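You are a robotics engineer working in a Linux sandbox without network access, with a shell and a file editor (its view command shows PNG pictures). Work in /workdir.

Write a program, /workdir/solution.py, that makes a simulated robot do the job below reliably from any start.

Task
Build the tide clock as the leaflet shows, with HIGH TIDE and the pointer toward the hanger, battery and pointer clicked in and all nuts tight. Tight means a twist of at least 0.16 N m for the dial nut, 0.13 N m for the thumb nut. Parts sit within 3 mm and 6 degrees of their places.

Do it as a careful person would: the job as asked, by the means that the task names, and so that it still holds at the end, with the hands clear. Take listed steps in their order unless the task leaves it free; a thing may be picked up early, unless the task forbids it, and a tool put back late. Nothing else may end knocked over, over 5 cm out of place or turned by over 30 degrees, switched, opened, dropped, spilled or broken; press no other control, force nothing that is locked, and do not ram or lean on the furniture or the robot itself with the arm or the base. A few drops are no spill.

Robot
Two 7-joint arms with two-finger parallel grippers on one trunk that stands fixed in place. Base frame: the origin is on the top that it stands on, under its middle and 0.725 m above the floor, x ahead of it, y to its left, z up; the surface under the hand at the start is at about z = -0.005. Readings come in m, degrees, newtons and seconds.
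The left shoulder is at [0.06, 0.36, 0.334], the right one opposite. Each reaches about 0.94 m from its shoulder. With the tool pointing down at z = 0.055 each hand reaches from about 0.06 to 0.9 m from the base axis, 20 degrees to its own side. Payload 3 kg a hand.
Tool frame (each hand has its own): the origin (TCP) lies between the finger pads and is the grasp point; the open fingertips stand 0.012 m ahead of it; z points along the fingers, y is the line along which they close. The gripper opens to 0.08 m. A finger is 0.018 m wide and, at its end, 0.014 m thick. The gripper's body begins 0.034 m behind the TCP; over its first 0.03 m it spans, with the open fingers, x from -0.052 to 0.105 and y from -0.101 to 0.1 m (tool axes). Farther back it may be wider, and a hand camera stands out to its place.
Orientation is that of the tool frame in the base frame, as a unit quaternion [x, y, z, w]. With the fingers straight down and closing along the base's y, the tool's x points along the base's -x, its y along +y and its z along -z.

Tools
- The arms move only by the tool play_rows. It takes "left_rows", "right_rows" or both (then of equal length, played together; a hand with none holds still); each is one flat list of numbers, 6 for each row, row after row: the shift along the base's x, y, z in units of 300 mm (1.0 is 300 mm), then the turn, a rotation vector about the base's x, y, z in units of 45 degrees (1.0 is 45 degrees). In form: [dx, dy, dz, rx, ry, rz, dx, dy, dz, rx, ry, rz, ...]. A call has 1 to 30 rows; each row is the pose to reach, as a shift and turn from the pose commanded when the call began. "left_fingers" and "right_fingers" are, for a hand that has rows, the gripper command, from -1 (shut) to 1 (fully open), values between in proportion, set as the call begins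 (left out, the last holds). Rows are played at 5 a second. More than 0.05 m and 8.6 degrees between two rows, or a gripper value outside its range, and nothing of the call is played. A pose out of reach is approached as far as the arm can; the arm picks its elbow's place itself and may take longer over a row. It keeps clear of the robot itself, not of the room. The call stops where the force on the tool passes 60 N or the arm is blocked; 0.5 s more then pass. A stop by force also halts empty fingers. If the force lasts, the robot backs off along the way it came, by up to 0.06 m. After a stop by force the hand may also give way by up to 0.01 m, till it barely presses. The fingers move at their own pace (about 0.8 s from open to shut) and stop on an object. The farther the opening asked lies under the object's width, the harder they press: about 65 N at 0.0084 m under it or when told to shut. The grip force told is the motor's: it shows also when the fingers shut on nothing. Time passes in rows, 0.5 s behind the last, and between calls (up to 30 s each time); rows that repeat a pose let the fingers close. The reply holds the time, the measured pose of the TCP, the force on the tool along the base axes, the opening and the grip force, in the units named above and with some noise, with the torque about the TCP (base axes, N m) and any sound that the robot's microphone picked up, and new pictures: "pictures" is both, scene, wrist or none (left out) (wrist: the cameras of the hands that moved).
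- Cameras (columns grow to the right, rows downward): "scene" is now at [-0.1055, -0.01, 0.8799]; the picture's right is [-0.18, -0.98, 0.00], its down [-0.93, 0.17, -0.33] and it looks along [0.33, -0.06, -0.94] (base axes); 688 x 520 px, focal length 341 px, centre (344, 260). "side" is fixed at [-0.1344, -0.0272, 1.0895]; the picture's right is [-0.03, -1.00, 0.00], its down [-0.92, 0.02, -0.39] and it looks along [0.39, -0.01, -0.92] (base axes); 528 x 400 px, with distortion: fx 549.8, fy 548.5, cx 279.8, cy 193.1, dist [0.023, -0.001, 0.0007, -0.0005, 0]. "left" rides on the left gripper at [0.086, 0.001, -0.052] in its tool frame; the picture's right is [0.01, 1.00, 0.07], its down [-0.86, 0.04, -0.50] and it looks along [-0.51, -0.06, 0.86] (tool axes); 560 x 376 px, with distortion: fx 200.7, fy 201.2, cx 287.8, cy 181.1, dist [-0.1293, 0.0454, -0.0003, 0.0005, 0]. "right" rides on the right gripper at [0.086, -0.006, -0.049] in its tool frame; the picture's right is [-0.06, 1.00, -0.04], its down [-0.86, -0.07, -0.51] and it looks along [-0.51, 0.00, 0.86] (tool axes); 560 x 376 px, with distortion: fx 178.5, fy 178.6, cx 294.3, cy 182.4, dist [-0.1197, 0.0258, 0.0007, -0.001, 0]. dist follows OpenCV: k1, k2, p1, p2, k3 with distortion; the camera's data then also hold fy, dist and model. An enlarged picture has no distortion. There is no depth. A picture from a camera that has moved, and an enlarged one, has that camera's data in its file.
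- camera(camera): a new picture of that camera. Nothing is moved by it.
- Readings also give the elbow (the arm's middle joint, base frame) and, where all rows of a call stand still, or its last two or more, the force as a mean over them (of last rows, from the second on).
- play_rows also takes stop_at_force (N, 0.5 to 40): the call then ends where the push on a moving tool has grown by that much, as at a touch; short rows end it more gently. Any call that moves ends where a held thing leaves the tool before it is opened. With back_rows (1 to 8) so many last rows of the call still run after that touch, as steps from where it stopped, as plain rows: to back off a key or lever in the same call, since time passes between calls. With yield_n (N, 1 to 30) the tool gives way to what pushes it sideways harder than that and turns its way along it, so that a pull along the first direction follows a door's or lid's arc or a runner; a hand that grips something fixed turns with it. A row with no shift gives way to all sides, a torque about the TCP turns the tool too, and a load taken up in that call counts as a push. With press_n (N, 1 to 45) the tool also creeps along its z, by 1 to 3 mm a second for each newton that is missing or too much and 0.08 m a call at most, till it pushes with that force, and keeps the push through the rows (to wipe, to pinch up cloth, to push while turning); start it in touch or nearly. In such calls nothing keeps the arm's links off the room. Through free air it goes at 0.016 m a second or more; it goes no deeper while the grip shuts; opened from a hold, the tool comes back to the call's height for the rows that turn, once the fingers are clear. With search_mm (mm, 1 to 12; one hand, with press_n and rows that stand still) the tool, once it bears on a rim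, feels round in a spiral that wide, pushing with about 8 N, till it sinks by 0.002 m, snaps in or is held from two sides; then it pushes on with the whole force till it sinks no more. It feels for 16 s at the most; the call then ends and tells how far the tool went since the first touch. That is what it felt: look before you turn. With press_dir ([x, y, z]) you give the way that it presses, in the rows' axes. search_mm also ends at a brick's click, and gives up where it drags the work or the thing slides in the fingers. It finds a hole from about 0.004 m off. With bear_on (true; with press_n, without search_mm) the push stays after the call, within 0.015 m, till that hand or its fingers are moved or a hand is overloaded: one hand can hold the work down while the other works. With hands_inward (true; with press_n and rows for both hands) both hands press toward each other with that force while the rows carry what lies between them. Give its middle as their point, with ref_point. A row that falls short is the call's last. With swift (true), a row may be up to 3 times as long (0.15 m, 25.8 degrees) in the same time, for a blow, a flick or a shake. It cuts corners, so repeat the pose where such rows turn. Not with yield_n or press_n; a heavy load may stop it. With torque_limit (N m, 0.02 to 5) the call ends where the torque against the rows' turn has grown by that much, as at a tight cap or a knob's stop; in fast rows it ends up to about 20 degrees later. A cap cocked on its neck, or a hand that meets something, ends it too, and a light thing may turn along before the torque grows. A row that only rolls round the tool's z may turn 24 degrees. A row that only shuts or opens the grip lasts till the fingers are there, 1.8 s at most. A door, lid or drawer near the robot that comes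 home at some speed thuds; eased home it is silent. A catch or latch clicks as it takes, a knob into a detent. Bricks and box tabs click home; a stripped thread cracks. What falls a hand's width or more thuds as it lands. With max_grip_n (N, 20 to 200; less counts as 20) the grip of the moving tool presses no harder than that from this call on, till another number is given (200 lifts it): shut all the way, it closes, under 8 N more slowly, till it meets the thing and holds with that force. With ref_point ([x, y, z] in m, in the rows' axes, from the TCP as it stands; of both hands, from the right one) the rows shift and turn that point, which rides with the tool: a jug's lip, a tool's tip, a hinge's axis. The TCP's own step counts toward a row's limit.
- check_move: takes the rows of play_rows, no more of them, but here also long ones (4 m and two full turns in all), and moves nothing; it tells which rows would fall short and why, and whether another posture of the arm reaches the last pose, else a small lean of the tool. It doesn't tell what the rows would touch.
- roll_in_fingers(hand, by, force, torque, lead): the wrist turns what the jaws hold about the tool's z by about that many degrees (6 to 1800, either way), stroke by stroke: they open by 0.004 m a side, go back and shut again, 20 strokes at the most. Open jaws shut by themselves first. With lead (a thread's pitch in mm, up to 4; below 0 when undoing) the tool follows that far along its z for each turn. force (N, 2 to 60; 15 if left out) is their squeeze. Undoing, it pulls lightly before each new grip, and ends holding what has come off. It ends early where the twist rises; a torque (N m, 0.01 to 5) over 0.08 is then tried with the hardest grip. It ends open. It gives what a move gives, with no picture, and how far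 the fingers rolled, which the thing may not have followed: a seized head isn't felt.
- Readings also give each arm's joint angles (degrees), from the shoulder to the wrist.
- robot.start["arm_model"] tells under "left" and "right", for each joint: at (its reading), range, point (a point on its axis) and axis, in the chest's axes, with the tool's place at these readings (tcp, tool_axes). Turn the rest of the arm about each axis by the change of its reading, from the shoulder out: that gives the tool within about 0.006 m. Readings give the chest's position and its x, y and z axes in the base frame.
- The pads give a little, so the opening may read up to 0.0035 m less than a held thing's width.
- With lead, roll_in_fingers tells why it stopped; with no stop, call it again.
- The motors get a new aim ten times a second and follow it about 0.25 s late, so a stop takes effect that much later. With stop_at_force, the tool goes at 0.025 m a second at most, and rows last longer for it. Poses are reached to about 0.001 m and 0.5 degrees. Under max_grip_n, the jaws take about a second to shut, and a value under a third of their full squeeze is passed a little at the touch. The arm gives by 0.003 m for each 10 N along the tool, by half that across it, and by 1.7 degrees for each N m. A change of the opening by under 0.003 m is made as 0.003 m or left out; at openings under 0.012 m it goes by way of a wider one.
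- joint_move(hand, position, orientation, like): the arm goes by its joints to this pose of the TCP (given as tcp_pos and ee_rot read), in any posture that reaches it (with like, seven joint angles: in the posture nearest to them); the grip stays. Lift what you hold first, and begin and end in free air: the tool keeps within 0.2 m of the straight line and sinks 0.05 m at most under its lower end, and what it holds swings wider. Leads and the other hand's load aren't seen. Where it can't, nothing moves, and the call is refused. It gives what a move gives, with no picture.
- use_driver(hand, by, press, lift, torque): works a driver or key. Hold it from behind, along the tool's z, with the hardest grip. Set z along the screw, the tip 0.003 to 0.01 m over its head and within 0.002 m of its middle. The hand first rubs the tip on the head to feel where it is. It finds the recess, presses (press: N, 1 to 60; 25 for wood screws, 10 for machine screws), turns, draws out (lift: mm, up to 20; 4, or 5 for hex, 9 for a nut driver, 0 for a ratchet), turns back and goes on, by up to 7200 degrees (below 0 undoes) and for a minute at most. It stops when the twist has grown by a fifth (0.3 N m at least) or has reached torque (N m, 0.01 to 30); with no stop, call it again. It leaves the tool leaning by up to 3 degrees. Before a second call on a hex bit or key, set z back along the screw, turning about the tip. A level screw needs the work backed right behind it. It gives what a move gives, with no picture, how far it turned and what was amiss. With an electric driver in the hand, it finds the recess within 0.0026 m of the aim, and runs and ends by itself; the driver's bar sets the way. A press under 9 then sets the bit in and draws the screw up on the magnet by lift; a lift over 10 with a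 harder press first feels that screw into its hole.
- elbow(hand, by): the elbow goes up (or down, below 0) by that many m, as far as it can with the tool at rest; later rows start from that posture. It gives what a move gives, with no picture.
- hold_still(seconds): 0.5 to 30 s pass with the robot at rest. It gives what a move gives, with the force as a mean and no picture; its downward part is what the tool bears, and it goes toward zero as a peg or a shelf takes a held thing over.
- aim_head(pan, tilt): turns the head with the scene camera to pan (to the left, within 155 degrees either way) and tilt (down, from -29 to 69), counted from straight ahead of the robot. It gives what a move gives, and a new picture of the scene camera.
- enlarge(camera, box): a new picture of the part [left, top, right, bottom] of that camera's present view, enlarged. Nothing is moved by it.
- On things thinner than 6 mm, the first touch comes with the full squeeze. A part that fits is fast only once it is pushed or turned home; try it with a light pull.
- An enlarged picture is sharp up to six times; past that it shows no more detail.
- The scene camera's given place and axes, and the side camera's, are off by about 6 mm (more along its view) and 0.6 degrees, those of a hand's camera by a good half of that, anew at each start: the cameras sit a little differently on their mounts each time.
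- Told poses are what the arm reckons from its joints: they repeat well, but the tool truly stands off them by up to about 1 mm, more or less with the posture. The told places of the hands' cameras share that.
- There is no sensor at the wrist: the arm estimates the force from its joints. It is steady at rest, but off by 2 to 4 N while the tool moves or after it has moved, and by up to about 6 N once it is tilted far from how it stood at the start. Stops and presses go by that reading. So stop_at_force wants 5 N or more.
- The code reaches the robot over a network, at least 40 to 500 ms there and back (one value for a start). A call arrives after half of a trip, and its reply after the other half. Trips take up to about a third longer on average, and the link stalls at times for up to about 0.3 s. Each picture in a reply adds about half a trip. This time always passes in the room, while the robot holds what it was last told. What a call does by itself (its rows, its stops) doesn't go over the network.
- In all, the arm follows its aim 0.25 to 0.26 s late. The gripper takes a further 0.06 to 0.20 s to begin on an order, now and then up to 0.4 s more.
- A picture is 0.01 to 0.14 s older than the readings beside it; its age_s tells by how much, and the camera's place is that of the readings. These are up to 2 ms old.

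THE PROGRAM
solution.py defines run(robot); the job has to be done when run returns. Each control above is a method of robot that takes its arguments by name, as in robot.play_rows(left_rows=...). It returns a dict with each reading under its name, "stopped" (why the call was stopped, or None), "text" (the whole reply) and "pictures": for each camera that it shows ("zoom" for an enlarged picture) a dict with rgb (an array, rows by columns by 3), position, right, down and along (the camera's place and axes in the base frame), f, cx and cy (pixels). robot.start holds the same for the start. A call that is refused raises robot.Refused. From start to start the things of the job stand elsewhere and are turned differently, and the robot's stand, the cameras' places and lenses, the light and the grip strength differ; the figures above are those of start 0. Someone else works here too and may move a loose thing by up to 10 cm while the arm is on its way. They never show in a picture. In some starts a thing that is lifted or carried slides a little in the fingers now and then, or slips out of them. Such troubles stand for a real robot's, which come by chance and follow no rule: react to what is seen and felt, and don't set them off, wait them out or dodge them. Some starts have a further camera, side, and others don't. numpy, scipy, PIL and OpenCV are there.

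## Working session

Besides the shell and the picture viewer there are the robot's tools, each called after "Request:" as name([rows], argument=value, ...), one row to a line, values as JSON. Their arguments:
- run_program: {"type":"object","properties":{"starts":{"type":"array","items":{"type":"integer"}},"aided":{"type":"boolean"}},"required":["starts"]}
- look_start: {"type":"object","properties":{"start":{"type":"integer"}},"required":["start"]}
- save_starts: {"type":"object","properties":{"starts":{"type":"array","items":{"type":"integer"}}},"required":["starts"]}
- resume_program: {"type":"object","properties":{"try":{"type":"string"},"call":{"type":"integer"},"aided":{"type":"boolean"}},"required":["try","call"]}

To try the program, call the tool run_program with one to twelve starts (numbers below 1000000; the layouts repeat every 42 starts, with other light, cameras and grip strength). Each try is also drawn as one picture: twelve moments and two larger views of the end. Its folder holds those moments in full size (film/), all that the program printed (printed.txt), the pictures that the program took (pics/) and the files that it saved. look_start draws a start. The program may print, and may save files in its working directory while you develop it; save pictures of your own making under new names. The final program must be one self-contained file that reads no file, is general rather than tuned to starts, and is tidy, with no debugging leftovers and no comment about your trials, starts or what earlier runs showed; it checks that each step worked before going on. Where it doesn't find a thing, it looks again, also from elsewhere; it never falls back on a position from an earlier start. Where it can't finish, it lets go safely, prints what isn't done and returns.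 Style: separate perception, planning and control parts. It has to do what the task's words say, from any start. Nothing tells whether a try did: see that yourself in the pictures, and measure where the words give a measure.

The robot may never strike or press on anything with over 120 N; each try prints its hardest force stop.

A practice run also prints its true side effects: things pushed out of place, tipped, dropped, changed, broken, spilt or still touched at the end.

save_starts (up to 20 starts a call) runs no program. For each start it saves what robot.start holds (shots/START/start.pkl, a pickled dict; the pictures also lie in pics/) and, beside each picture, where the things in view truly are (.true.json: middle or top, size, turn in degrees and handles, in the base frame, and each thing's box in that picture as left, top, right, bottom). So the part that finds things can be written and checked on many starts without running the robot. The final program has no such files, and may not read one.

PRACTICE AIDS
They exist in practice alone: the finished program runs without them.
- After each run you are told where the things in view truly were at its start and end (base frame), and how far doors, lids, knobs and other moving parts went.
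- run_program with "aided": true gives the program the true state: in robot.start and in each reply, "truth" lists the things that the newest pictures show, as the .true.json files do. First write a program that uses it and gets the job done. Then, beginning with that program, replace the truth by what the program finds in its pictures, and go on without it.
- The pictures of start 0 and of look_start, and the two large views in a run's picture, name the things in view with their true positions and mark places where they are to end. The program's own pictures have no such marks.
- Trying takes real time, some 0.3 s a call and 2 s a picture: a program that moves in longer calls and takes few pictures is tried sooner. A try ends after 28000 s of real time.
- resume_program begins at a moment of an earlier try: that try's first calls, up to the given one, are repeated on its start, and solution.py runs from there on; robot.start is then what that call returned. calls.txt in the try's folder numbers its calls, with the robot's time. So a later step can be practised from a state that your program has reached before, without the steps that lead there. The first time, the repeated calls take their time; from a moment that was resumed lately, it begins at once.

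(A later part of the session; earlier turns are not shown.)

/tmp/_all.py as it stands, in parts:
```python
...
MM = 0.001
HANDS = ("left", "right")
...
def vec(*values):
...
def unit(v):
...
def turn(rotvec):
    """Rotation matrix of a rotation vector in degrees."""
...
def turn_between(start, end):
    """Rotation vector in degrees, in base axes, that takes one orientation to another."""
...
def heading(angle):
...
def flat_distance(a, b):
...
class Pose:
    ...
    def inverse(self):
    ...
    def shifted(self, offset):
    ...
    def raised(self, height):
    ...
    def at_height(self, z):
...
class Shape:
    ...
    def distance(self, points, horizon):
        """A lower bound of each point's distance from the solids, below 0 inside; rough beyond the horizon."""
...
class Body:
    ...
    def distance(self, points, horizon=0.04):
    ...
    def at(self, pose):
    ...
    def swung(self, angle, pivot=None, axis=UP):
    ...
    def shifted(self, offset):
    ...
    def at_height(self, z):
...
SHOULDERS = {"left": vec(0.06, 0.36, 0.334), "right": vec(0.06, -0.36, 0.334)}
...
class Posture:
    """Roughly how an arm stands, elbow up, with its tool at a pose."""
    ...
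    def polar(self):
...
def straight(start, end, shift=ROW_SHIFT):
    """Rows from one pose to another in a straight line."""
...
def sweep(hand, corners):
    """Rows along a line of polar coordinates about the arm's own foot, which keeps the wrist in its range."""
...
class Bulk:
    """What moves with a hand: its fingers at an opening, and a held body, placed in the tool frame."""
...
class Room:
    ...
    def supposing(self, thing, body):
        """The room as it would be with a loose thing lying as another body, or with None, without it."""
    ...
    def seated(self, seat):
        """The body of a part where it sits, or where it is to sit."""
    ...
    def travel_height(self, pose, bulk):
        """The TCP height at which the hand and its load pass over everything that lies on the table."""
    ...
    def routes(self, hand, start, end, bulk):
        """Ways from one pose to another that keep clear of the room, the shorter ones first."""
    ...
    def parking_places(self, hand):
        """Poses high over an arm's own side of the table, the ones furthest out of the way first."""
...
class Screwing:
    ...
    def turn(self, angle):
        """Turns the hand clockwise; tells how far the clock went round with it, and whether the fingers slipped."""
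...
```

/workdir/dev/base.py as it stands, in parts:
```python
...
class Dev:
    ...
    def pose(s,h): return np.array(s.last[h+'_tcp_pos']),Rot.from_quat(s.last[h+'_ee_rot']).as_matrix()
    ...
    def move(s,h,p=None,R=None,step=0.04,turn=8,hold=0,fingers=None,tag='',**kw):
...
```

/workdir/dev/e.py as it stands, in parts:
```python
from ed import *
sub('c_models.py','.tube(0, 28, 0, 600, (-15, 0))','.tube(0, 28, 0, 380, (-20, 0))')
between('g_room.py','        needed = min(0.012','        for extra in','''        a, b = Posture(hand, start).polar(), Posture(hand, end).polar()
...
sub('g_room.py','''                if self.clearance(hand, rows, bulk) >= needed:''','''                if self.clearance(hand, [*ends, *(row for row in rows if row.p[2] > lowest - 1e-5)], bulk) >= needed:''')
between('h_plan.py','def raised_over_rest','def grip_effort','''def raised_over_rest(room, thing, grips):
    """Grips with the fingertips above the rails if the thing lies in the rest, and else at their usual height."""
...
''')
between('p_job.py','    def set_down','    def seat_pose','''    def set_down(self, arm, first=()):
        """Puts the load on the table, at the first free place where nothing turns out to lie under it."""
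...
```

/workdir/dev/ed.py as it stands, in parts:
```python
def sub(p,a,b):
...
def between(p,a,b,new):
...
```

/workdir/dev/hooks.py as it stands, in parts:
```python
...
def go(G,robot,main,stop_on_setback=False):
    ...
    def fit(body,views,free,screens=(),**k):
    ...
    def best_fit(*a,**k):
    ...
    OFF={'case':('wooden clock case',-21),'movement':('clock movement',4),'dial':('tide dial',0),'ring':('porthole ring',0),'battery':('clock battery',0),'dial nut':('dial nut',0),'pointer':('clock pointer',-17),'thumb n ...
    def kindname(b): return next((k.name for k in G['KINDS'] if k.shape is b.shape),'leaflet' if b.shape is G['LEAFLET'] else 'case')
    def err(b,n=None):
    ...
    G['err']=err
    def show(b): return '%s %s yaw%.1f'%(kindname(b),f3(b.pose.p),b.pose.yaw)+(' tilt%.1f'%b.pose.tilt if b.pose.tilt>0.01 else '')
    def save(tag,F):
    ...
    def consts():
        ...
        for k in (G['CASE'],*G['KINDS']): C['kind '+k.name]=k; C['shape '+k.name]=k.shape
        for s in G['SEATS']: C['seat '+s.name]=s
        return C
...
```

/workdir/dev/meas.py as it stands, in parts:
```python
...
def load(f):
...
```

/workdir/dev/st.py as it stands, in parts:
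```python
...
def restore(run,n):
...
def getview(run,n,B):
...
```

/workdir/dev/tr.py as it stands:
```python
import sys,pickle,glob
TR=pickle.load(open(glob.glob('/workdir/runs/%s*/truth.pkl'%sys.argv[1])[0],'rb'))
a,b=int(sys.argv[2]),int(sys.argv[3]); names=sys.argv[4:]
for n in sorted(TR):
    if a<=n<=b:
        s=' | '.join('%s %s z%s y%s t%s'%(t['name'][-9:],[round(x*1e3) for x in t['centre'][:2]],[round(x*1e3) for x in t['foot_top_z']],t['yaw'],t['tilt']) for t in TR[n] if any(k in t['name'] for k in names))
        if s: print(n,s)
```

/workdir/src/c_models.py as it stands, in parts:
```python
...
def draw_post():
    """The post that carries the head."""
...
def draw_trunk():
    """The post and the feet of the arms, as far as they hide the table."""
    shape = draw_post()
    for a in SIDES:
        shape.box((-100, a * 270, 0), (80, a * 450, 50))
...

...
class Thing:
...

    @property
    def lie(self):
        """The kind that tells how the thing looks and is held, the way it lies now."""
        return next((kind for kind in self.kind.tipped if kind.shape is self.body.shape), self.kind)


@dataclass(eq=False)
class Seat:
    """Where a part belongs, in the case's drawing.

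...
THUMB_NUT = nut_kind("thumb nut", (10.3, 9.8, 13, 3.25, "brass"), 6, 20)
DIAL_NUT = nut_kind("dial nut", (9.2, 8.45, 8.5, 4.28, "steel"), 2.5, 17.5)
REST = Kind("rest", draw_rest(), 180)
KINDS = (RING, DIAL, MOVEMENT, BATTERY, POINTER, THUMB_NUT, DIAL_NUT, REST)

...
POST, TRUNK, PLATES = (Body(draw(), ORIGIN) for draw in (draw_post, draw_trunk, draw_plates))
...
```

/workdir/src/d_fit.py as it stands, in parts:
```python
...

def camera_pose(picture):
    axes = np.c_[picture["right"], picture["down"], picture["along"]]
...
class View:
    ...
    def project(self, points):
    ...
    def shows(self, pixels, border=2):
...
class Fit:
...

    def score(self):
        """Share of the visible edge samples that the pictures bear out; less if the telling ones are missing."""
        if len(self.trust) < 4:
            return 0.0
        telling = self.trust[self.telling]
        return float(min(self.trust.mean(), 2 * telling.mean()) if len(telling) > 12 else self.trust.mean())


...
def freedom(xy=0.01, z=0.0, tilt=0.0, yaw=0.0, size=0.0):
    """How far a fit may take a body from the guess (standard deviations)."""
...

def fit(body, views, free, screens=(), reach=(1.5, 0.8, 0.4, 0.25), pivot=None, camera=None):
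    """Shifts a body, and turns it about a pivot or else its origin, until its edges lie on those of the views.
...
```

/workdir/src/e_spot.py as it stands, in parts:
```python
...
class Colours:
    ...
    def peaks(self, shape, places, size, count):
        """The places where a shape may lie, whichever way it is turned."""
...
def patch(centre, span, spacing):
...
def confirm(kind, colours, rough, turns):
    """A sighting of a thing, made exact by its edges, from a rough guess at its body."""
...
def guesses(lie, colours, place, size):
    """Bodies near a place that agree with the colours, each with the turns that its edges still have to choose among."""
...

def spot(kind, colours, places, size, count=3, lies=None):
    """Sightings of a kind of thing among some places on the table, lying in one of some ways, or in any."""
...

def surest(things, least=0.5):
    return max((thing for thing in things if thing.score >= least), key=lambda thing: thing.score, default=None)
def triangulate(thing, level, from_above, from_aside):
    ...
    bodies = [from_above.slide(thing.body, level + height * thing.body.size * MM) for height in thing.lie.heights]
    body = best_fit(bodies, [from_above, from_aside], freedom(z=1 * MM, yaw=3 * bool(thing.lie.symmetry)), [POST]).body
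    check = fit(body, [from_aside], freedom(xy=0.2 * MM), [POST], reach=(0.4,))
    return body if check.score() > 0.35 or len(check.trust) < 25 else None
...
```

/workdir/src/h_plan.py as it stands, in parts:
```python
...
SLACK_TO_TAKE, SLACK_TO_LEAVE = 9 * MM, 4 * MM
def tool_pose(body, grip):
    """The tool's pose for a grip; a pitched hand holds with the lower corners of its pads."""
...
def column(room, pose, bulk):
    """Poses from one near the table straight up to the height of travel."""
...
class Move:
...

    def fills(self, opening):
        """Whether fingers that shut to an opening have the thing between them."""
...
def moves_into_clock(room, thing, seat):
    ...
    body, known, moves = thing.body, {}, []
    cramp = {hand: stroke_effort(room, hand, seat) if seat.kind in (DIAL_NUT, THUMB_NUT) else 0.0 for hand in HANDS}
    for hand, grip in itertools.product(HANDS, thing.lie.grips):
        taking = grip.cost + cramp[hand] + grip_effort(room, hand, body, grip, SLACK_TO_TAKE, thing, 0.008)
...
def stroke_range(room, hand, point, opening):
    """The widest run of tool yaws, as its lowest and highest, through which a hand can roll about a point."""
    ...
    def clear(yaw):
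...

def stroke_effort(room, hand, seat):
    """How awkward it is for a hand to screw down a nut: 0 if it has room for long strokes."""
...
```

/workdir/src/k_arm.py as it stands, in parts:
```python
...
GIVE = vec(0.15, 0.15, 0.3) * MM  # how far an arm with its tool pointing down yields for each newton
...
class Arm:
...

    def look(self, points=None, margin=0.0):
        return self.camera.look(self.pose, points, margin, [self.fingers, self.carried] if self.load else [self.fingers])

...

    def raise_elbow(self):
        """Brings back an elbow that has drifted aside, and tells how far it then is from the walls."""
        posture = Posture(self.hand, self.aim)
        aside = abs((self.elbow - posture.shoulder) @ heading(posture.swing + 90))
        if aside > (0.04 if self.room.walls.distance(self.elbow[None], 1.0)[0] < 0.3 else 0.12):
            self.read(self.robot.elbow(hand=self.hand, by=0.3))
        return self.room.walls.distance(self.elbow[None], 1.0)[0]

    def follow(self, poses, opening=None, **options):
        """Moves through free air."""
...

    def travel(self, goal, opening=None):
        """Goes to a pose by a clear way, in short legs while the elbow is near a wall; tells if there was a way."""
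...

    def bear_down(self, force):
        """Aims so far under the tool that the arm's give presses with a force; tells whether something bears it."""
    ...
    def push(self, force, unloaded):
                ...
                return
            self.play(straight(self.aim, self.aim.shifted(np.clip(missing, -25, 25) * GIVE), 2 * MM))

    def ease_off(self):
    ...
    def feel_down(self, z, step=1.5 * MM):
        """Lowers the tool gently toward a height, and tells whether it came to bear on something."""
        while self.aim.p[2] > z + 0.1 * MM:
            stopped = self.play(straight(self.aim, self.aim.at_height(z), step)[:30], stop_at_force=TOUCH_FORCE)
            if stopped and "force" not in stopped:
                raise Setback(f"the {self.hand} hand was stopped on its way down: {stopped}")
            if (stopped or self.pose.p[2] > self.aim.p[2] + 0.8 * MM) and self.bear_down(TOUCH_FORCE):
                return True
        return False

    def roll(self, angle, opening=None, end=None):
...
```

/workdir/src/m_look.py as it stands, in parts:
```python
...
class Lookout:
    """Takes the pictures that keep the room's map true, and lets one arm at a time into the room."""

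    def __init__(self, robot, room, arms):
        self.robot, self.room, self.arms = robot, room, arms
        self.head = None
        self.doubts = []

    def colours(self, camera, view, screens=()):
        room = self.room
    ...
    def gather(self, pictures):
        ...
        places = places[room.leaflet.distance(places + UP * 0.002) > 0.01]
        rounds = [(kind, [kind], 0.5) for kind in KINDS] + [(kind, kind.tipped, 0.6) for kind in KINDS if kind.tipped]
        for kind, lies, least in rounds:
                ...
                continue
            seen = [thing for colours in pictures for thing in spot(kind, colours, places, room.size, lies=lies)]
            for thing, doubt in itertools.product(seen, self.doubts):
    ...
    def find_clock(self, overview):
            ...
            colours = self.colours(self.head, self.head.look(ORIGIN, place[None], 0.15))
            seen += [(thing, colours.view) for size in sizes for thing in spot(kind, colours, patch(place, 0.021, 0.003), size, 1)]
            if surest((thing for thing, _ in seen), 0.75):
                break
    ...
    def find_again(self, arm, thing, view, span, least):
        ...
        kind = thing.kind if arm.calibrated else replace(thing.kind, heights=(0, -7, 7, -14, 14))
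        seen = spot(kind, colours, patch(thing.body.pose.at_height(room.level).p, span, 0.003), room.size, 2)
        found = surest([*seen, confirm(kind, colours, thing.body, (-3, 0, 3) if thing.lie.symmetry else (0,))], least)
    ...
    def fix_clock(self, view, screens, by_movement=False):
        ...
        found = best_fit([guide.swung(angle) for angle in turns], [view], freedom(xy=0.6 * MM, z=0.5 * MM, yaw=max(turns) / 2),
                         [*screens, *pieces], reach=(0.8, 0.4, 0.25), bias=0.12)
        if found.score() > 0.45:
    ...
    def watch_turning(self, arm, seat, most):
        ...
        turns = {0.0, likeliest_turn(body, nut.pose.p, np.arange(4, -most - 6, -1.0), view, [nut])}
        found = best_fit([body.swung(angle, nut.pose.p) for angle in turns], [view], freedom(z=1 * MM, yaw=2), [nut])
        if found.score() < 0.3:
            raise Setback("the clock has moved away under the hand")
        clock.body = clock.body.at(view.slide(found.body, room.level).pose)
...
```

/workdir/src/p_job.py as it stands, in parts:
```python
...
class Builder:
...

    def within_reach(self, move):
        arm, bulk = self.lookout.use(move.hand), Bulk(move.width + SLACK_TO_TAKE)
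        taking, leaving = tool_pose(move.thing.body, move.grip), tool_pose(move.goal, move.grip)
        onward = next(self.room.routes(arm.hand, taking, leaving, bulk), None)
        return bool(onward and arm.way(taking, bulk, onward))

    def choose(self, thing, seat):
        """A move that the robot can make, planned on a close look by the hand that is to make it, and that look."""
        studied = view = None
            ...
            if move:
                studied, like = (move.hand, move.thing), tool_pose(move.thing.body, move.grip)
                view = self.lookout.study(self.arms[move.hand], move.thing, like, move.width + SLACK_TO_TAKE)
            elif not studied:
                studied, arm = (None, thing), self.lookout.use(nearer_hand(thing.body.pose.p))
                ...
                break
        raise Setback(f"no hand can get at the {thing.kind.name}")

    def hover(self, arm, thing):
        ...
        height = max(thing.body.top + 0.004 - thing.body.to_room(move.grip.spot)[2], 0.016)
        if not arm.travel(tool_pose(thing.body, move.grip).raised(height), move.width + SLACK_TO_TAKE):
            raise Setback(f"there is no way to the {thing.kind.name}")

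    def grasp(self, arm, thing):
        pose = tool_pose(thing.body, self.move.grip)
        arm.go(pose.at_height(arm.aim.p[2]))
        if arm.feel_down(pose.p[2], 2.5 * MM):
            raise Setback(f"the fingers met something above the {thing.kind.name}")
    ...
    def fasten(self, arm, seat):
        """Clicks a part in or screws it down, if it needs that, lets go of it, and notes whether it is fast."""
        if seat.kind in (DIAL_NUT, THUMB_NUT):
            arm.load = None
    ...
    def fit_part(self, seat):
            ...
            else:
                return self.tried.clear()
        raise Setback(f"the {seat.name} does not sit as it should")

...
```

```bash
cd /workdir/dev; cat > t22.py <<'EOF'
from st import *
B,_=restore('036_start21',630)
for n,rows in ((648,[(240,117)]),(713,[(250,229),(250,165)])):
    v=getview('036_start21',n,B); k=v.rgb.shape[1]/480
    for px in rows:
        d=v.pose.R@np.r_[(np.array(px)*k-v.centre)/v.focal,1]
        print(n,v.pose.p,[ (z,round(1e3*(v.pose.p+d*(z/1e3-v.pose.p[2])/d[2])[0],1)) for z in (70,80,90,100,110,120,130)])
EOF
python t22.py; cat tp.py tq.py
```

```text
648 [0.0754 0.0059 0.1886] [(70, np.float64(73.7)), (80, np.float64(73.9)), (90, np.float64(74.0)), (100, np.float64(74.2)), (110, np.float64(74.3)), (120, np.float64(74.4)), (130, np.float64(74.6))]
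713 [ 0.0703 -0.0043  0.1317] [(70, np.float64(78.6)), (80, np.float64(77.2)), (90, np.float64(75.9)), (100, np.float64(74.6)), (110, np.float64(73.2)), (120, np.float64(71.9)), (130, np.float64(70.5))]
713 [ 0.0703 -0.0043  0.1317] [(70, np.float64(74.8)), (80, np.float64(74.0)), (90, np.float64(73.3)), (100, np.float64(72.6)), (110, np.float64(71.9)), (120, np.float64(71.1)), (130, np.float64(70.4))]
from lib import *
import time
os.chdir('/workdir'); sys.path.insert(0,'.')
from tools_list import truth
def mkroom(s):
    st=pickle.load(open(f'shots/{s}/start.pkl','rb')); TT=truth(s)
    T=[Thing(*truebody(t,SC[s])) for t in TT if 'leaf' not in t['name']]
    c=[t for t in T if t.kind is CASE][0]; z=c.body.pose.p[2]
    for k,p in {0:(.129,-.449),32:(.152,-.492)}.items():
        if k==s: T.append(Thing(DIAL_NUT,Body(DIAL_NUT.shape,Pose.upright((*p,z)),SC[s])))
    room=Room(find_table(View(st['pictures']['scene'],np.zeros(6)),z)); room.size=SC[s]
    lf=[t for t in TT if 'leaf' in t['name']][0]
    room.leaflet=Body(LEAFLET,Pose.upright((*lf['centre'][:2],z),lf['yaw']),lf['size'][0]/0.42)
    room.clock=c; room.loose=[t for t in T if t is not c]; return room
if __name__=='__main__':
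  for s in map(int,sys.argv[1:]) if sys.argv[1:] else range(42):
    room=mkroom(s); out=[]; t0=time.time()
    for seat in SEATS:
        th=[t for t in room.loose if t.kind is seat.kind]
        if th:
            M=sorted(moves_into_clock(room,th[0],seat),key=lambda m:m.cost); tag=seat.name[:2] if seat.kind is not DIAL_NUT else 'nut'
            txt='%s%.1f'%(M[0].hand[0],M[0].cost) if M else '-'
            if not M or M[0].cost>3:
                m=next(itertools.chain(moves_to_fetch(room,th[0],seat),moves_to_make_room(room,th[0],seat)),None); txt+='[%s p%d %.1f%s]'%(m.hand[0],m.grip.pitch,m.cost,'' if m.thing is th[0] else m.thing.kind.name) if m else '[NONE]'
            room.loose.remove(th[0])
        room.build_in(seat,room.seated(seat))
        if seat.kind in(DIAL_NUT,THUMB_NUT):
            b=room.seated(seat); p=b.pose.at_height(b.top+.006).p; r=[np.ptp(stroke_range(room,h,p,0.03)) for h in HANDS]
            if min(r)<270: txt+='(%d,%d)'%tuple(r)
        out.append(tag+':'+txt)
    print(s,' '.join(out),'%.0fs'%(time.time()-t0))
from tp import *
cases={0:['dial nut'],21:['first thumb nut'],26:['battery'],10:['first thumb nut']}
def parts(room,hand,poses,bulk,handled):
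    tips = np.vstack([pose.apply(bulk.points) for pose in poses]); palm = np.vstack([pose.apply(PALM_SKIN) for pose in poses]); whole = np.vstack([tips, palm])
    c,r = map(np.concatenate, zip(*(Posture(hand, pose).links() for pose in poses)))
    g={'table':6*(palm[:,2].min()-room.level-.0022),'post':POST.distance(whole).min()/2+.002,'postlink':(POST.distance(c,.15)-r).min()/2+.015}
    for s,b in COLUMNS.items():
        g['col'+s]=b.distance(whole).min()/2
        if s!=hand: g['collink']=(b.distance(c,.15)-r).min()/2+.003
    for n,b in (('wall',room.walls),('leaf',room.leaflet)): g[n]=b.distance(whole).min()-.014; g[n+'link']=(b.distance(c,.15)-r).min()
    for t in room.things:
        if t is not handled and t.kind is not REST: g[t.kind.name]=t.body.distance(whole).min()
    return g
for s,names in cases.items():
    room=mkroom(s)
    for seat in SEATS:
        th=[t for t in room.loose if t.kind is seat.kind]
        if th:
            t=th[0]
            if seat.name in names:
                R=[]
                for hand,grip,pitch in itertools.product(HANDS,t.kind.spare_grips or t.kind.grips,FETCH_PITCHES):
                    grip=replace(grip,pitch=pitch); bulk=Bulk(grip.width*t.body.size*MM+SLACK_TO_TAKE); P=column(room,tool_pose(t.body,grip),bulk)
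                    if all(Posture(hand,p).possible for p in P):
                        g=parts(room,hand,P,bulk,t); k=sorted(g,key=g.get)[:2]; g0=parts(room,hand,P[:2],bulk,t); R.append((round(float(g[k[0]])*1e3,1),hand,grip.yaw,pitch,k,round(float(min(g0.values()))*1e3,1)))
                print(s,seat.name,t.body.pose.p.round(3),round(t.body.pose.yaw),len(R),sorted(R)[::-1][:4],'low',sorted(R,key=lambda r:-r[-1])[:1])
            room.loose.remove(t)
        room.build_in(seat,room.seated(seat))
```

```bash
cd /workdir; cat > lf <<'EOF'
#!/bin/bash
awk -v a=$2 -v b=$3 '$1>=a && $1<=b' /workdir/runs/$1/log.txt | grep -v 'seen\|enlarge' | sed 's/hand would fall short//; s/the arm would //; s/play_ //; s/ (the readings are from after the stop)//; s/; the commanded pose is now the measured one//; s/another posture of the arm reaches the last pose/ALT/; s/approached as far as the arm can//' | if [ -z "$Q" ]; then sed 's/ q \[[^]]*\]//'; else cat; fi | cut -c1-${W:-170}
EOF
chmod +x lf; W=130 ./lf 036_start0 738 775 | grep -v 'watch_turning case'; python dev/tr.py 036_start0 738 775 'wooden clock case' 'thumb nut' | uniq -f1
```

```text
738 1069   . r 1 [215.2 -91.7 60.6] F [-4.4 -4.8 -2.4] Tz -0.07 w17.0 
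739 1069   = watch_turning -0.04
740 1070   . r 1 [215.3 -91.6 60.6] F [-4.7 -3.5 -0.2] Tz -0.1 w17.0 
741 1074   . r 15 [216.1 -91.9 61.4] F [-2.3 -0.9 -2.5] Tz -0.08 w26.9 
742 1076   . r 1 [216.0 -92.3 61.5] F [-0.4 0.1 -3.9] Tz -0.07 w17.0 
743 1076   gauge_nut case [221.1 -28.9 -4.7] yaw-96.3 d [-0.6 -1.1 0.0] sc0.78 n45 ERR[0.4 0.4 0.3] y-1.3
743 1076   gauge_nut thumb nut [214.1 -92.2 43.9] yaw-96.3 d [0.0 0.0 -0.1] sc0.40 n72 ERR[-0.9 0.8 -0.1]
743 1076   = gauge_nut -0.34
744 1078   . r 2 [215.7 -92.4 61.0] F [1.1 0.8 -2.5] Tz -0.29 w17.0 
745 1078   . r 1 [215.1 -92.6 60.9] F [-13.1 -8.9 21.9] Tz -0.03 w17.0 
746 1078   = watch_turning -0.51
747 1080   . r 1 [215.3 -92.5 60.8] F [-4.1 -7.3 4.0] Tz -0.01 w17.0 
748 1080   = watch_turning 0.20
749 1082   . r 1 [215.4 -91.4 60.7] F [-4.8 0.7 -3.0] Tz 0.02 w17.0 
750 1082   = watch_turning 13.07
750 1082   = run_stroke True gap -0.33
750 1082 >> tighten first thumb nut real1590
751 1083   . r 1 [215.5 -91.9 60.7] F [-2.8 0.9 -2.8] Tz -0.03 w17.0 
752 1086   . r 5 [215.5 -92.3 61.9] F [0.3 -1.6 -2.5] Tz -0.1 w26.9 
753 1087   . r 1 [215.4 -92.5 62.0] F [-0.4 -3.3 -2.2] Tz -0.06 w17.0 
754 1088   . r 1 [215.5 -92.8 61.3] F [-5.4 -7.8 17.0] Tz 0.22 w17.0 
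755 1089   . r 3 [215.2 -93.2 62.7] F [-1.3 0.4 -7.2] Tz -0.03 w17.0 
756 1090   . r 2 [214.6 -93.1 61.1] F [-10.5 -12.9 30.6] Tz -0.05 w17.0 
757 1091   . r 1 [214.9 -91.6 60.9] F [-4.0 -0.4 -1.7] Tz -0.16 w17.0 
758 1091   = watch_turning 6.94
759 1093   . r 1 [215.1 -92.5 60.6] F [-4.6 -5.4 -1.1] Tz -0.15 w17.0 
760 1095   . r 4 [215.6 -93.1 61.9] F [-1.8 -1.3 -0.4] Tz -0.09 w26.9 
761 1096   . r 1 [215.4 -93.1 62.0] F [-3.1 -3.8 4.3] Tz 0.06 w16.8 
762 1098   . r 4 [214.9 -93.3 61.9] F [-2.6 -2.3 1.1] Tz -0.15 w16.8 stops so far: 1, the hardest at 69 N | stopped in row 4 (righ
763 1099   . r 4 [214.7 -94.3 62.1] F [-1.0 0.0 1.2] Tz 0.07 w16.8 stops so far: 2, the hardest at 69 N | stopped in row 2 (right 
764 1100   . r 4 [214.4 -94.8 62.4] F [-4.0 -8.0 7.5] Tz -0.03 w16.8 stops so far: 3, the hardest at 69 N | stopped in row 2 (righ
765 1101   . r 1 [214.3 -94.4 62.1] F [-5.0 -1.1 0.2] Tz -0.06 w16.8 stops so far: 3, the hardest at 69 N
766 1101   = watch_turning 8.71
767 1103   . r 1 [214.6 -95.2 62.2] F [0.3 -0.3 -1.5] Tz -0.25 w16.8 stops so far: 3, the hardest at 69 N
768 1104   . r 4 [214.4 -94.5 61.3] F [-2.6 -1.2 -1.7] Tz -0.27 w27.8 stops so far: 3, the hardest at 69 N
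769 1106   . r 1 [214.4 -94.6 61.4] F [-1.0 -0.1 -2.0] Tz -0.3 w17.0 stops so far: 3, the hardest at 69 N
770 1107   . r 4 [214.6 -94.9 59.1] F [-10.2 -12.1 42.4] Tz -0.17 w17.0 stops so far: 3, the hardest at 69 N
771 1108   . r 1 [215.0 -94.8 58.0] F [-7.2 -11.6 31.8] Tz 0.44 w17.3 stops so far: 3, the hardest at 69 N
772 1108   = watch_turning -0.46
772 1108   = tighten True
773 1110   . r 1 [215.0 -94.7 57.9] F [-3.8 -3.2 5.3] Tz 0.08 w17.3 stops so far: 3, the hardest at 69 N
774 1112   . r 1 [214.9 -94.7 57.8] F [-2.5 -1.3 -2.8] Tz -0.11 w22.1 stops so far: 3, the hardest at 69 N
775 1113   . r 2 [215.3 -94.2 101.0] F [-2.3 -1.3 -2.0] Tz -0.28 w22.1 stops so far: 3, the hardest at 69 N
775 1113 >> study  case   real1666
738 lock case [240, -30] z[-5, 56] y-95.0 t0 | thumb nut [123, 4] z[-5, 7] y36.0 t0 | thumb nut [214, -92] z[44, 56] y-170.0 t0
739 lock case [240, -30] z[-5, 56] y-95.0 t0 | thumb nut [123, 4] z[-5, 7] y36.0 t0 | thumb nut [215, -92] z[44, 56] y-170.0 t0
741 lock case [240, -30] z[-5, 56] y-95.0 t0 | thumb nut [123, 4] z[-5, 7] y36.0 t0 | thumb nut [215, -92] z[44, 56] y-169.0 t0
742 lock case [240, -31] z[-5, 56] y-95.0 t0 | thumb nut [123, 4] z[-5, 7] y36.0 t0 | thumb nut [215, -93] z[44, 56] y-169.0 t0
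744 lock case [239, -31] z[-5, 56] y-95.0 t0 | thumb nut [123, 4] z[-5, 7] y36.0 t0 | thumb nut [215, -93] z[44, 56] y-170.0 t0
745 lock case [239, -32] z[-5, 56] y-95.0 t0 | thumb nut [123, 4] z[-5, 7] y36.0 t0 | thumb nut [214, -93] z[44, 56] y176.0 t0
747 lock case [239, -31] z[-5, 56] y-95.0 t0 | thumb nut [123, 4] z[-5, 7] y36.0 t0 | thumb nut [214, -93] z[44, 56] y162.0 t0
749 lock case [252, -38] z[-5, 56] y-108.0 t0 | thumb nut [123, 4] z[-5, 7] y36.0 t0 | thumb nut [214, -92] z[44, 56] y147.0 t0
751 lock case [253, -38] z[-5, 56] y-108.0 t0 | thumb nut [123, 4] z[-5, 7] y36.0 t0 | thumb nut [214, -92] z[44, 56] y146.0 t0
752 lock case [252, -38] z[-5, 56] y-108.0 t0 | thumb nut [123, 4] z[-5, 7] y36.0 t0 | thumb nut [214, -93] z[44, 56] y146.0 t0
753 lock case [253, -39] z[-5, 56] y-108.0 t0 | thumb nut [123, 4] z[-5, 7] y36.0 t0 | thumb nut [214, -93] z[44, 56] y147.0 t0
754 lock case [253, -39] z[-5, 56] y-108.0 t0 | thumb nut [123, 4] z[-5, 7] y36.0 t0 | thumb nut [214, -94] z[44, 56] y146.0 t0
755 lock case [252, -40] z[-6, 58] y-108.0 t1 | thumb nut [123, 4] z[-5, 7] y36.0 t0 | thumb nut [214, -94] z[45, 57] y146.0 t1
756 lock case [252, -40] z[-5, 56] y-108.0 t0 | thumb nut [123, 4] z[-5, 7] y36.0 t0 | thumb nut [213, -94] z[44, 56] y146.0 t0
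757 lock case [258, -43] z[-5, 56] y-115.0 t0 | thumb nut [123, 4] z[-5, 7] y36.0 t0 | thumb nut [213, -93] z[44, 56] y137.0 t0
758 lock case [258, -44] z[-5, 56] y-115.0 t0 | thumb nut [123, 4] z[-5, 7] y36.0 t0 | thumb nut [213, -93] z[44, 56] y137.0 t0
759 lock case [258, -44] z[-5, 56] y-115.0 t0 | thumb nut [123, 4] z[-5, 7] y36.0 t0 | thumb nut [214, -94] z[44, 56] y136.0 t0
760 lock case [258, -44] z[-5, 56] y-115.0 t0 | thumb nut [123, 4] z[-5, 7] y36.0 t0 | thumb nut [214, -93] z[44, 56] y136.0 t0
761 lock case [258, -44] z[-5, 56] y-115.0 t0 | thumb nut [123, 4] z[-5, 7] y36.0 t0 | thumb nut [214, -94] z[44, 56] y137.0 t0
762 lock case [258, -45] z[-5, 56] y-115.0 t0 | thumb nut [123, 4] z[-5, 7] y36.0 t0 | thumb nut [214, -94] z[44, 56] y136.0 t0
763 lock case [258, -46] z[-5, 56] y-115.0 t0 | thumb nut [123, 4] z[-5, 7] y36.0 t0 | thumb nut [213, -95] z[44, 56] y136.0 t0
764 lock case [257, -46] z[-5, 56] y-115.0 t0 | thumb nut [123, 4] z[-5, 7] y36.0 t0 | thumb nut [213, -96] z[44, 56] y136.0 t0
765 lock case [264, -53] z[-5, 56] y-124.0 t0 | thumb nut [123, 4] z[-5, 7] y36.0 t0 | thumb nut [213, -95] z[44, 56] y127.0 t0
766 lock case [264, -54] z[-5, 56] y-124.0 t0 | thumb nut [123, 4] z[-5, 7] y36.0 t0 | thumb nut [213, -96] z[44, 56] y126.0 t0
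767 lock case [265, -54] z[-5, 56] y-124.0 t0 | thumb nut [123, 4] z[-5, 7] y36.0 t0 | thumb nut [213, -96] z[44, 56] y126.0 t0
768 lock case [264, -54] z[-5, 56] y-124.0 t0 | thumb nut [123, 4] z[-5, 7] y36.0 t0 | thumb nut [213, -96] z[44, 56] y126.0 t0
770 lock case [264, -54] z[-5, 56] y-124.0 t0 | thumb nut [123, 4] z[-5, 7] y36.0 t0 | thumb nut [212, -96] z[44, 56] y126.0 t0
771 lock case [264, -54] z[-5, 56] y-124.0 t0 | thumb nut [123, 4] z[-5, 7] y36.0 t0 | thumb nut [212, -96] z[44, 56] y120.0 t0
```

```bash
cd /workdir; python - <<'EOF'
import pickle,re,glob,numpy as np
s=pickle.load(open('shots/0/start.pkl','rb')); m=s['arm_model']['right']
print(m if not isinstance(m,dict) else {k:(v if k!='joints' else None) for k,v in m.items()})
for j in m['joints']: print(j)
EOF
Q=1 W=130 ./lf 036_start0 744 771 | grep '  \. ' | awk '{print $1,$(NF-6),$(NF-5),$(NF-4),$(NF-3),$(NF-2),$(NF-1),$NF}' | head -12
```

```text
{'at': [-25.71, -24.9, -0.43, 144.21, -0.22, 60.61, -25.91], 'range': [[-164.0, 164.0], [-99.0, 99.0], [-164.0, 164.0], [6.0, 174.0], [-164.0, 164.0], [-33.0, 179.0], [-209.0, 119.0]], 'point': [[0.06, -0.36, 0.0], [0.06, -0.36, 0.0], [-0.0599, -0.3023, 0.2867], [0.0073, -0.3353, 0.3214], [0.3444, -0.5, 0.2054], [0.3444, -0.5, 0.2054], [0.4236, -0.5387, 0.0985]], 'axis': [[0.0, 0.0, 1.0], [0.4338, 0.901, 0.0], [-0.3794, 0.1827, 0.907], [0.4399, 0.898, 0.0032], [0.7838, -0.3822, -0.4895], [0.4383, 0.8988, -0.0001], [0.0012, -0.0007, -1.0]], 'slides': [False, False, False, False, False, False, False], 'tcp': [0.4237, -0.5388, -0.0015], 'tool_axes': [[-1.0, 0.0016, -0.0012], [0.0016, 1.0, -0.0007], [0.0012, -0.0007, -1.0]]}
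744 [25, 5, 28, 170, -25, 6, -158]
745 [28, 5, 25, 170, -24, 6, -144]
747 [31, 5, 23, 170, -22, 6, -131]
749 [34, 5, 20, 170, -20, 6, -116]
751 [34, 5, 20, 170, -20, 5, -117]
752 [22, 5, 30, 170, -25, 6, -158]
753 [22, 5, 31, 170, -25, 6, -158]
754 [22, 5, 30, 170, -26, 6, -158]
755 [21, 5, 32, 170, -23, 7, -160]
756 [22, 5, 30, 170, -26, 6, -158]
757 [24, 5, 29, 170, -24, 6, -148]
759 [24, 5, 29, 170, -24, 6, -149]Traceback (most recent call last):
  File "<stdin>", line 4, in <module>
KeyError: 'joints'
```

```bash
cd /workdir/dev; cat > t23.py <<'EOF'
from lib import *
from scipy.optimize import least_squares
M=pickle.load(open('../shots/0/start.pkl','rb'))['arm_model']
def fk(h,q):
    m=M[h]; T=Pose(np.zeros(3))
    for a,p,ax,qq in zip(m['at'],m['point'],m['axis'],q):
        R=turn(unit(vec(*ax))*(qq-a)); T=T@Pose(vec(*p)-R@vec(*p),R)
    return (T@Pose(vec(*m['tcp']),np.array(m['tool_axes']).T)).raised(.3338)
def canon(h,pose):
    P=Posture(h,pose); s=np.sign(SHOULDERS[h][1]); like=vec(-s*P.swing,-10,0,121,0,70,s*(P.yaw-P.swing-180))
    def r(q): T=fk(h,q); return np.r_[(T.p-pose.p)*1e3,turn_between(T.R,pose.R)*5,(q-like)*.003]
    return least_squares(r,like).x
for h,q in (('left',[100,21,-48,124,22,44,42]),('right',[59,26,-6,104,3,50,58]),('right',[-2,12,34,162,-42,10,-165]),('left',[47,27,14,104,-8,50,-105])):
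    q=vec(*q); A=fk(h,q); rows=sweep(h,[Posture(h,A).polar(),vec(.34,0,.53,180,0,0)])
    for k in (0,2,4,6):
        Bp=([A]+rows)[k]; qb=canon(h,Bp); mid=fk(h,(q+qb)/2); ref=([A]+rows)[k//2]
        print(h,k,qb.round(),((mid.p-ref.p)*1e3).round(1),np.linalg.norm(turn_between(mid.R,ref.R)).round(1))
EOF
python t23.py
```

```text
left 0 [ 53.  14.  -0. 125.  -1.  41.  58.] [ -3.1   5.8 -18.2] 2.5
left 2 [ 46.   6.  -0. 129.  -0.  46.  50.] [ -6.5   2.4 -20.4] 3.8
left 4 [ 40.  -3.  -0. 132.  -0.  51.  43.] [ -8.7  -2.7 -20.9] 5.5
left 6 [ 33. -11.   0. 134.  -0.  57.  36.] [ -9.4  -9.2 -20. ] 7.4
right 0 [ 54.  26.  -0. 104.  -0.  50.  60.] [-0.1 -0.1 -0.3] 0.0
right 2 [ 48.  17.  -0. 111.  -0.  51.  53.] [0.3 0.3 0.3] 0.2
right 4 [ 42.   9.  -0. 117.  -0.  54.  47.] [1.3 1.5 2.4] 0.5
right 6 [ 36.   1.  -0. 121.  -0.  57.  40.] [2.8 3.2 5.9] 0.7
right 0 [  43.    9.   -0.  165.   -0.    6. -195.] [-2.8  0.7 -4.5] 1.3
right 2 [  40.    1.   -0.  166.   -0.   12. -183.] [ 3.  -6.2 -5.7] 2.4
right 4 [  37.   -6.    0.  166.   -0.   19. -171.] [  9.3 -12.7  -6.4] 4.4
right 6 [  35.  -12.    0.  166.   -0.   26. -159.] [ 16.  -18.9  -6.8] 6.5
left 0 [  60.   26.    0.  104.    0.   50. -110.] [-0.4  0.5 -2. ] 0.2
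left 2 [  54.   20.    0.  110.    0.   51. -101.] [-0.3  0.1 -1.7] 0.5
left 4 [ 49.  13.   0. 115.   0.  52. -91.] [ 0.4 -0.6 -0.6] 0.9
left 6 [ 44.   7.   0. 119.   0.  55. -81.] [ 1.7 -1.6  1.5] 1.3
```

```bash
cd /workdir; rm -rf runs/036_start22/pics runs/036_start22/truth.pkl; cat > /tmp/e4.py <<'EOF'
import sys; sys.path.insert(0,'/workdir/dev')
from ed import *
sub('/workdir/dev/hooks.py','''                N[0]+=1
''','''                N[0]+=1
                if N[0]>2600 or time.time()-t0>5400: raise RuntimeError('dev limit')
''')
sub('/workdir/dev/hooks.py',"if k.shape is b.shape)","if any(l.shape is b.shape for l in (k,*k.tipped)))")
sub('/workdir/dev/hooks.py',"%(kindname(b),f3(b.pose.p)","%(kindname(b)+'*'*any(l.shape is b.shape for k in G['KINDS'] for l in k.tipped),f3(b.pose.p)")
sub('/workdir/dev/hooks.py',"        for s in G['SEATS']: C[","        for k in G['KINDS']:\n            for i,l in enumerate(k.tipped): C['lie%d '%i+k.name]=l.shape\n        for s in G['SEATS']: C[")
# post plate as a screen
sub('c_models.py','''    shape = draw_post()
''','''    shape = draw_post().box((0, -34, 88), (76, 34, 122))
''')
sub('e_spot.py','bool(thing.lie.symmetry)), [POST]).body','bool(thing.lie.symmetry)), [TRUNK]).body')
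sub('e_spot.py','freedom(xy=0.2 * MM), [POST], reach','freedom(xy=0.2 * MM), [TRUNK], reach')
# tipped only when handled
between('e_spot.py','def spot(','def surest(','''def spot(kind, lies, colours, places, size, count=3):
    """Sightings of a kind of thing among some places on the table, lying in any of some ways."""
    places, seen = places[colours.view.shows(colours.view.project(places))], []
    for place in colours.peaks(kind.shape, places, size, count):
        options = [guess for lie in lies for guess in guesses(lie, colours, place, size)]
        seen.append(surest((confirm(kind, colours, *guess) for guess in options), 0))
    return seen


''')
sub('m_look.py','''        self.doubts = []
''','''        self.doubts = []
        self.handled = set()
''')
sub('m_look.py','''    """Takes the pictures that keep the room's map true, and lets one arm at a time into the room."""
''','''    """Takes the pictures that keep the room's map true, and lets one arm at a time into the room.

    doubts are sightings that led to nothing, and handled are the kinds of things that a hand may have tipped over.
    """
''')
sub('m_look.py','''[(kind, kind.tipped, 0.6) for kind in KINDS if kind.tipped]''','''[(kind, kind.tipped, 0.6) for kind in self.handled if kind.tipped]''')
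sub('m_look.py','spot(kind, colours, places, room.size, lies=lies)','spot(kind, lies, colours, places, room.size)')
sub('m_look.py','''            seen += [(thing, colours.view) for size in sizes for thing in spot(kind, colours, patch(place, 0.021, 0.003), size, 1)]
''','''            for size in sizes:
                seen += [(thing, colours.view) for thing in spot(kind, [kind], colours, patch(place, 0.021, 0.003), size, 1)]
''')
sub('m_look.py','''        seen = spot(kind, colours, patch(''','''        lies = [kind, *kind.tipped] if kind in self.handled else [kind]
        seen = spot(kind, lies, colours, patch(''')
sub('p_job.py','''        pose = tool_pose(thing.body, self.move.grip)
        arm.go(pose.at_height''','''        pose = tool_pose(thing.body, self.move.grip)
        self.lookout.handled.add(thing.kind)
        arm.go(pose.at_height''')
sub('p_job.py','''                return self.tried.clear()
''','''                self.lookout.handled.discard(seat.kind)
                return self.tried.clear()
''')
sub('p_job.py','''        raise Setback(f"no hand can get at''','''        self.lookout.doubts.append(thing)
        raise Setback(f"no hand can get at''')
# watch_turning
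sub('m_look.py','''        found = best_fit([body.swung(angle, nut.pose.p) for angle in turns], [view], freedom(z=1 * MM, yaw=2), [nut])
        if found.score() < 0.3:
''','''        found = max((fit(body.swung(angle, nut.pose.p), [view], freedom(z=1 * MM, yaw=2), [nut], reach)
                     for angle in turns for reach in (WIDE_REACH, CLOSE_REACH)), key=Fit.score)
        if found.share() < 0.3:
''')
sub('d_fit.py','''    def score(self):
        """Share of the visible edge samples that the pictures bear out; less if the telling ones are missing."""
        if len(self.trust) < 4:
            return 0.0
        telling = self.trust[self.telling]
        return float(min(self.trust.mean(), 2 * telling.mean()) if len(telling) > 12 else self.trust.mean())
''','''    def share(self):
        """Share of the visible edge samples that the pictures bear out."""
        return float(self.trust.mean()) if len(self.trust) >= 4 else 0.0

    def score(self):
        """The share, or less if the telling edges are missing."""
        telling = self.trust[self.telling]
        return min(self.share(), 2 * float(telling.mean())) if len(telling) > 12 else self.share()
''')
sub('d_fit.py','reach=(1.5, 0.8, 0.4, 0.25), pivot','reach=WIDE_REACH, pivot')
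sub('d_fit.py','''def camera_pose(''','''WIDE_REACH, CLOSE_REACH = (1.5, 0.8, 0.4, 0.25), (0.8, 0.4, 0.25)  # how far edges are looked for, in mm, round by round


def camera_pose(''')
p='/workdir/src/m_look.py'; s=open(p).read().replace('reach=(0.8, 0.4, 0.25)','CLOSE_REACH'); open(p,'w').write(s)
# arm
sub('k_arm.py','''        while self.aim.p[2] > z + 0.1 * MM:
            stopped = self.play(straight(self.aim, self.aim.at_height(z), step)[:30], stop_at_force=TOUCH_FORCE)
''','''        for _ in range(12):
            if self.aim.p[2] < z + 0.1 * MM:
                return False
            stopped = self.play(straight(self.aim, self.aim.at_height(z), step)[:30], stop_at_force=TOUCH_FORCE)
''')
sub('k_arm.py','''and self.bear_down(TOUCH_FORCE):
                return True
        return False
''','''and self.bear_down(TOUCH_FORCE):
                return True
        raise Setback(f"the {self.hand} hand cannot get low enough")
''')
sub('k_arm.py','''            self.play(straight(self.aim, self.aim.shifted(np.clip(missing, -25, 25) * GIVE), 2 * MM))
''','''            if self.play(straight(self.aim, self.aim.shifted(np.clip(missing, -25, 25) * GIVE), 2 * MM)):
                return
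''')
between('k_arm.py','    def travel(','    def bear_down(','''    def walk(self, rows, opening=None):
        """Follows rows through free air, in short legs while the elbow is near a wall."""
        while rows:
            count = int(np.clip((self.elbow_room - 0.12) / 0.02, 4, 24))
            self.follow(rows[:count], opening)
            rows = rows[count:]
            if rows:
                self.raise_elbow()

    def travel(self, goal, opening=None, then=()):
        """Goes to a pose by a clear way from which some more rows can be followed; tells if there was such a way."""
        if len(straight(self.aim.at_height(goal.p[2]), goal, 3 * MM)) > 1 or opening is not None:
            self.raise_elbow()
            bulk = replace(self.bulk, opening=max(self.opening, opening or 0))
            rows = self.way(goal, bulk, then)
            if not rows:
                return False
            above = goal.at_height(max(goal.p[2], self.room.travel_height(goal, bulk)))
            rows = [row for row in rows if flat_distance(row.p, goal.p) > 1e-5 or row.p[2] > above.p[2] - 1e-5]
            self.walk([*rows, above], opening)
        if abs(goal.p[2] - self.aim.p[2]) > 0.5 * MM:
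            self.go(goal)
        return True

    def rise(self, extra=0.0):
        """Goes straight up to the height of travel, or as far as the arm can."""
        height = self.room.travel_height(self.aim, self.bulk) + extra
        stopped = height > self.aim.p[2] and self.play(straight(self.aim, self.aim.at_height(height), 0.025))
        if stopped:
            raise Setback(f"the {self.hand} hand was stopped on its way up: {stopped}")

    def swing_to(self, pose):
        """Goes a short way by the joints, to the posture with the elbow straight up."""
        posture, side = Posture(self.hand, pose), np.sign(SHOULDERS[self.hand][1])
        like = vec(-side * posture.swing, -10, 0, 121, 0, 70, side * (posture.yaw - posture.swing - 180))
        reply = self.robot.joint_move(hand=self.hand, position=pose.p.tolist(), like=like.tolist(),
                                      orientation=Rotation.from_matrix(pose.R).as_quat().tolist())
        self.read(reply)
        self.aim = self.pose if reply["stopped"] else pose
        if reply["stopped"]:
            raise Setback(f"the {self.hand} arm did not get through: {reply['stopped']}")

    def park(self):
        """Takes the arm out of the way of the other one and of the head's view."""
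        if self.parked:
            return
        self.raise_elbow()
        rows = next(filter(None, (self.way(place, self.bulk) for place in self.room.parking_places(self.hand))), None)
        if not rows:
            raise Setback(f"the {self.hand} arm finds no way to its parking place")
        low = sum(row.p[2] < 0.22 for row in rows)
        self.walk(rows[:low])
        for pose in reversed(rows[low:][::-4]):
            self.swing_to(pose)
        self.parked = True

''')
between('k_arm.py','    def raise_elbow(','    def follow(','''    def raise_elbow(self):
        """Brings back an elbow that has drifted aside."""
        posture = Posture(self.hand, self.aim)
        aside = abs((self.elbow - posture.shoulder) @ heading(posture.swing + 90))
        if aside > (0.04 if self.elbow_room < 0.3 else 0.12):
            self.read(self.robot.elbow(hand=self.hand, by=0.3))

''')
sub('k_arm.py','''    def look(self, points=None, margin=0.0):
''','''    @property
    def elbow_room(self):
        return self.room.walls.distance(self.elbow[None], 1.0)[0]

    def look(self, points=None, margin=0.0):
''')
# planning
sub('h_plan.py','''    def fills(self''','''    @property
    def taking(self):
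        return tool_pose(self.thing.body, self.grip)

    @property
    def laden(self):
        return Bulk(self.width, self.thing.body.at(self.taking.inverse() @ self.thing.body.pose))

    def fills(self''')
sub('h_plan.py','''    cramp = {hand: stroke_effort(room, hand, seat) if seat.kind in (DIAL_NUT, THUMB_NUT) else 0.0 for hand in HANDS}
''','''    cramp = {hand: fastening_effort(room, hand, seat) for hand in HANDS}
''')
between('h_plan.py','def stroke_effort(',None,'''def fastening_effort(room, hand, seat):
    """How awkward it is for a hand to fasten a part: a folded arm feels forces badly, and a nut wants long strokes."""
    grip = seat.kind.grips[0]
    pose = tool_pose(room.seated(seat), grip)
    folded = min(max(0.0, 0.29 - Posture(hand, pose).stretch) / 0.025, 2.5)
    if seat.kind not in NUTS:
        return folded / 2
    low, high = stroke_range(room, hand, pose.p, grip.width * room.size * MM + SLACK_TO_TAKE)
    return folded + max(0.0, 150 - (high - low)) / 30 if high - low >= 60 else math.inf


''')
sub('c_models.py','''KINDS = (''','''NUTS = (DIAL_NUT, THUMB_NUT)
KINDS = (''')
sub('p_job.py','if seat.kind in (DIAL_NUT, THUMB_NUT):','if seat.kind in NUTS:')
between('p_job.py','    def within_reach(','    def choose(','''    def within_reach(self, move):
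        """Whether the robot can get its hand to the thing, lift it and carry it to its goal."""
        arm, room = self.lookout.use(move.hand), self.room.supposing(move.thing, None)
        there = arm.way(move.taking, Bulk(move.width + SLACK_TO_TAKE), column(room, move.taking, move.laden))
        onward = room.routes(arm.hand, move.taking, tool_pose(move.goal, move.grip), move.laden)
        return bool(there) and any(arm.reaches(there + rows) for rows in itertools.islice(onward, 6))

''')
sub('p_job.py','''                studied, like = (move.hand, move.thing), tool_pose(move.thing.body, move.grip)
                view = self.lookout.study(self.arms[move.hand], move.thing, like, move.width + SLACK_TO_TAKE)
''','''                studied, arm = (move.hand, move.thing), self.arms[move.hand]
                view = self.lookout.study(arm, move.thing, move.taking, move.width + SLACK_TO_TAKE)
''')
sub('p_job.py','''            else:
                break
        self.lookout.doubts''','''            else:
                break
            arm.raise_elbow()
        self.lookout.doubts''')
sub('p_job.py','''        if not arm.travel(tool_pose(thing.body, move.grip).raised(height), move.width + SLACK_TO_TAKE):
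''','''        pose = tool_pose(thing.body, move.grip)
        if not arm.travel(pose.raised(height), move.width + SLACK_TO_TAKE, column(self.room, pose, move.laden)):
''')
EOF
python /tmp/e4.py && python build.py dev/x_once.py dev/x_log.py && cd dev && python tp.py 0 10 21 22 32 39; grep -n 'stroke_effort' ../src/*.py
```

```text
0 mo:-[l p54 1.4] ba:-[r p0 0.0] di:l1.1 nut:-[r p54 3.2] po:l0.1 ri:l1.2 fi:l1.1 se:-[r p48 1.2] 4s
10 mo:r0.6 ba:r1.1 di:r0.9 nut:l1.5 po:-[l p0 0.0] ri:l0.7 fi:-[r p54 3.0] se:l0.3 4s
21 mo:-[l p48 1.2] ba:r1.6 di:r0.1 nut:r0.0 po:l0.1 ri:r0.9 fi:-[l p54 3.2] se:l0.0 3s
22 mo:l1.7 ba:r1.3 di:r0.0 nut:l0.0 po:l0.1 ri:r0.9 fi:l0.0 fi:l0.0 1s
32 mo:l0.2 ba:l1.1 di:l0.0 nut:-[r p48 1.2] po:r1.1 ri:r0.8 fi:-[r p35 0.9] se:l0.0 3s
39 mo:r2.1 ba:-[l p54 2.7] di:l0.2 nut:l0.0 po:r0.3 ri:l0.8 fi:-[l p-10 0.2] se:l0.2 3s
```

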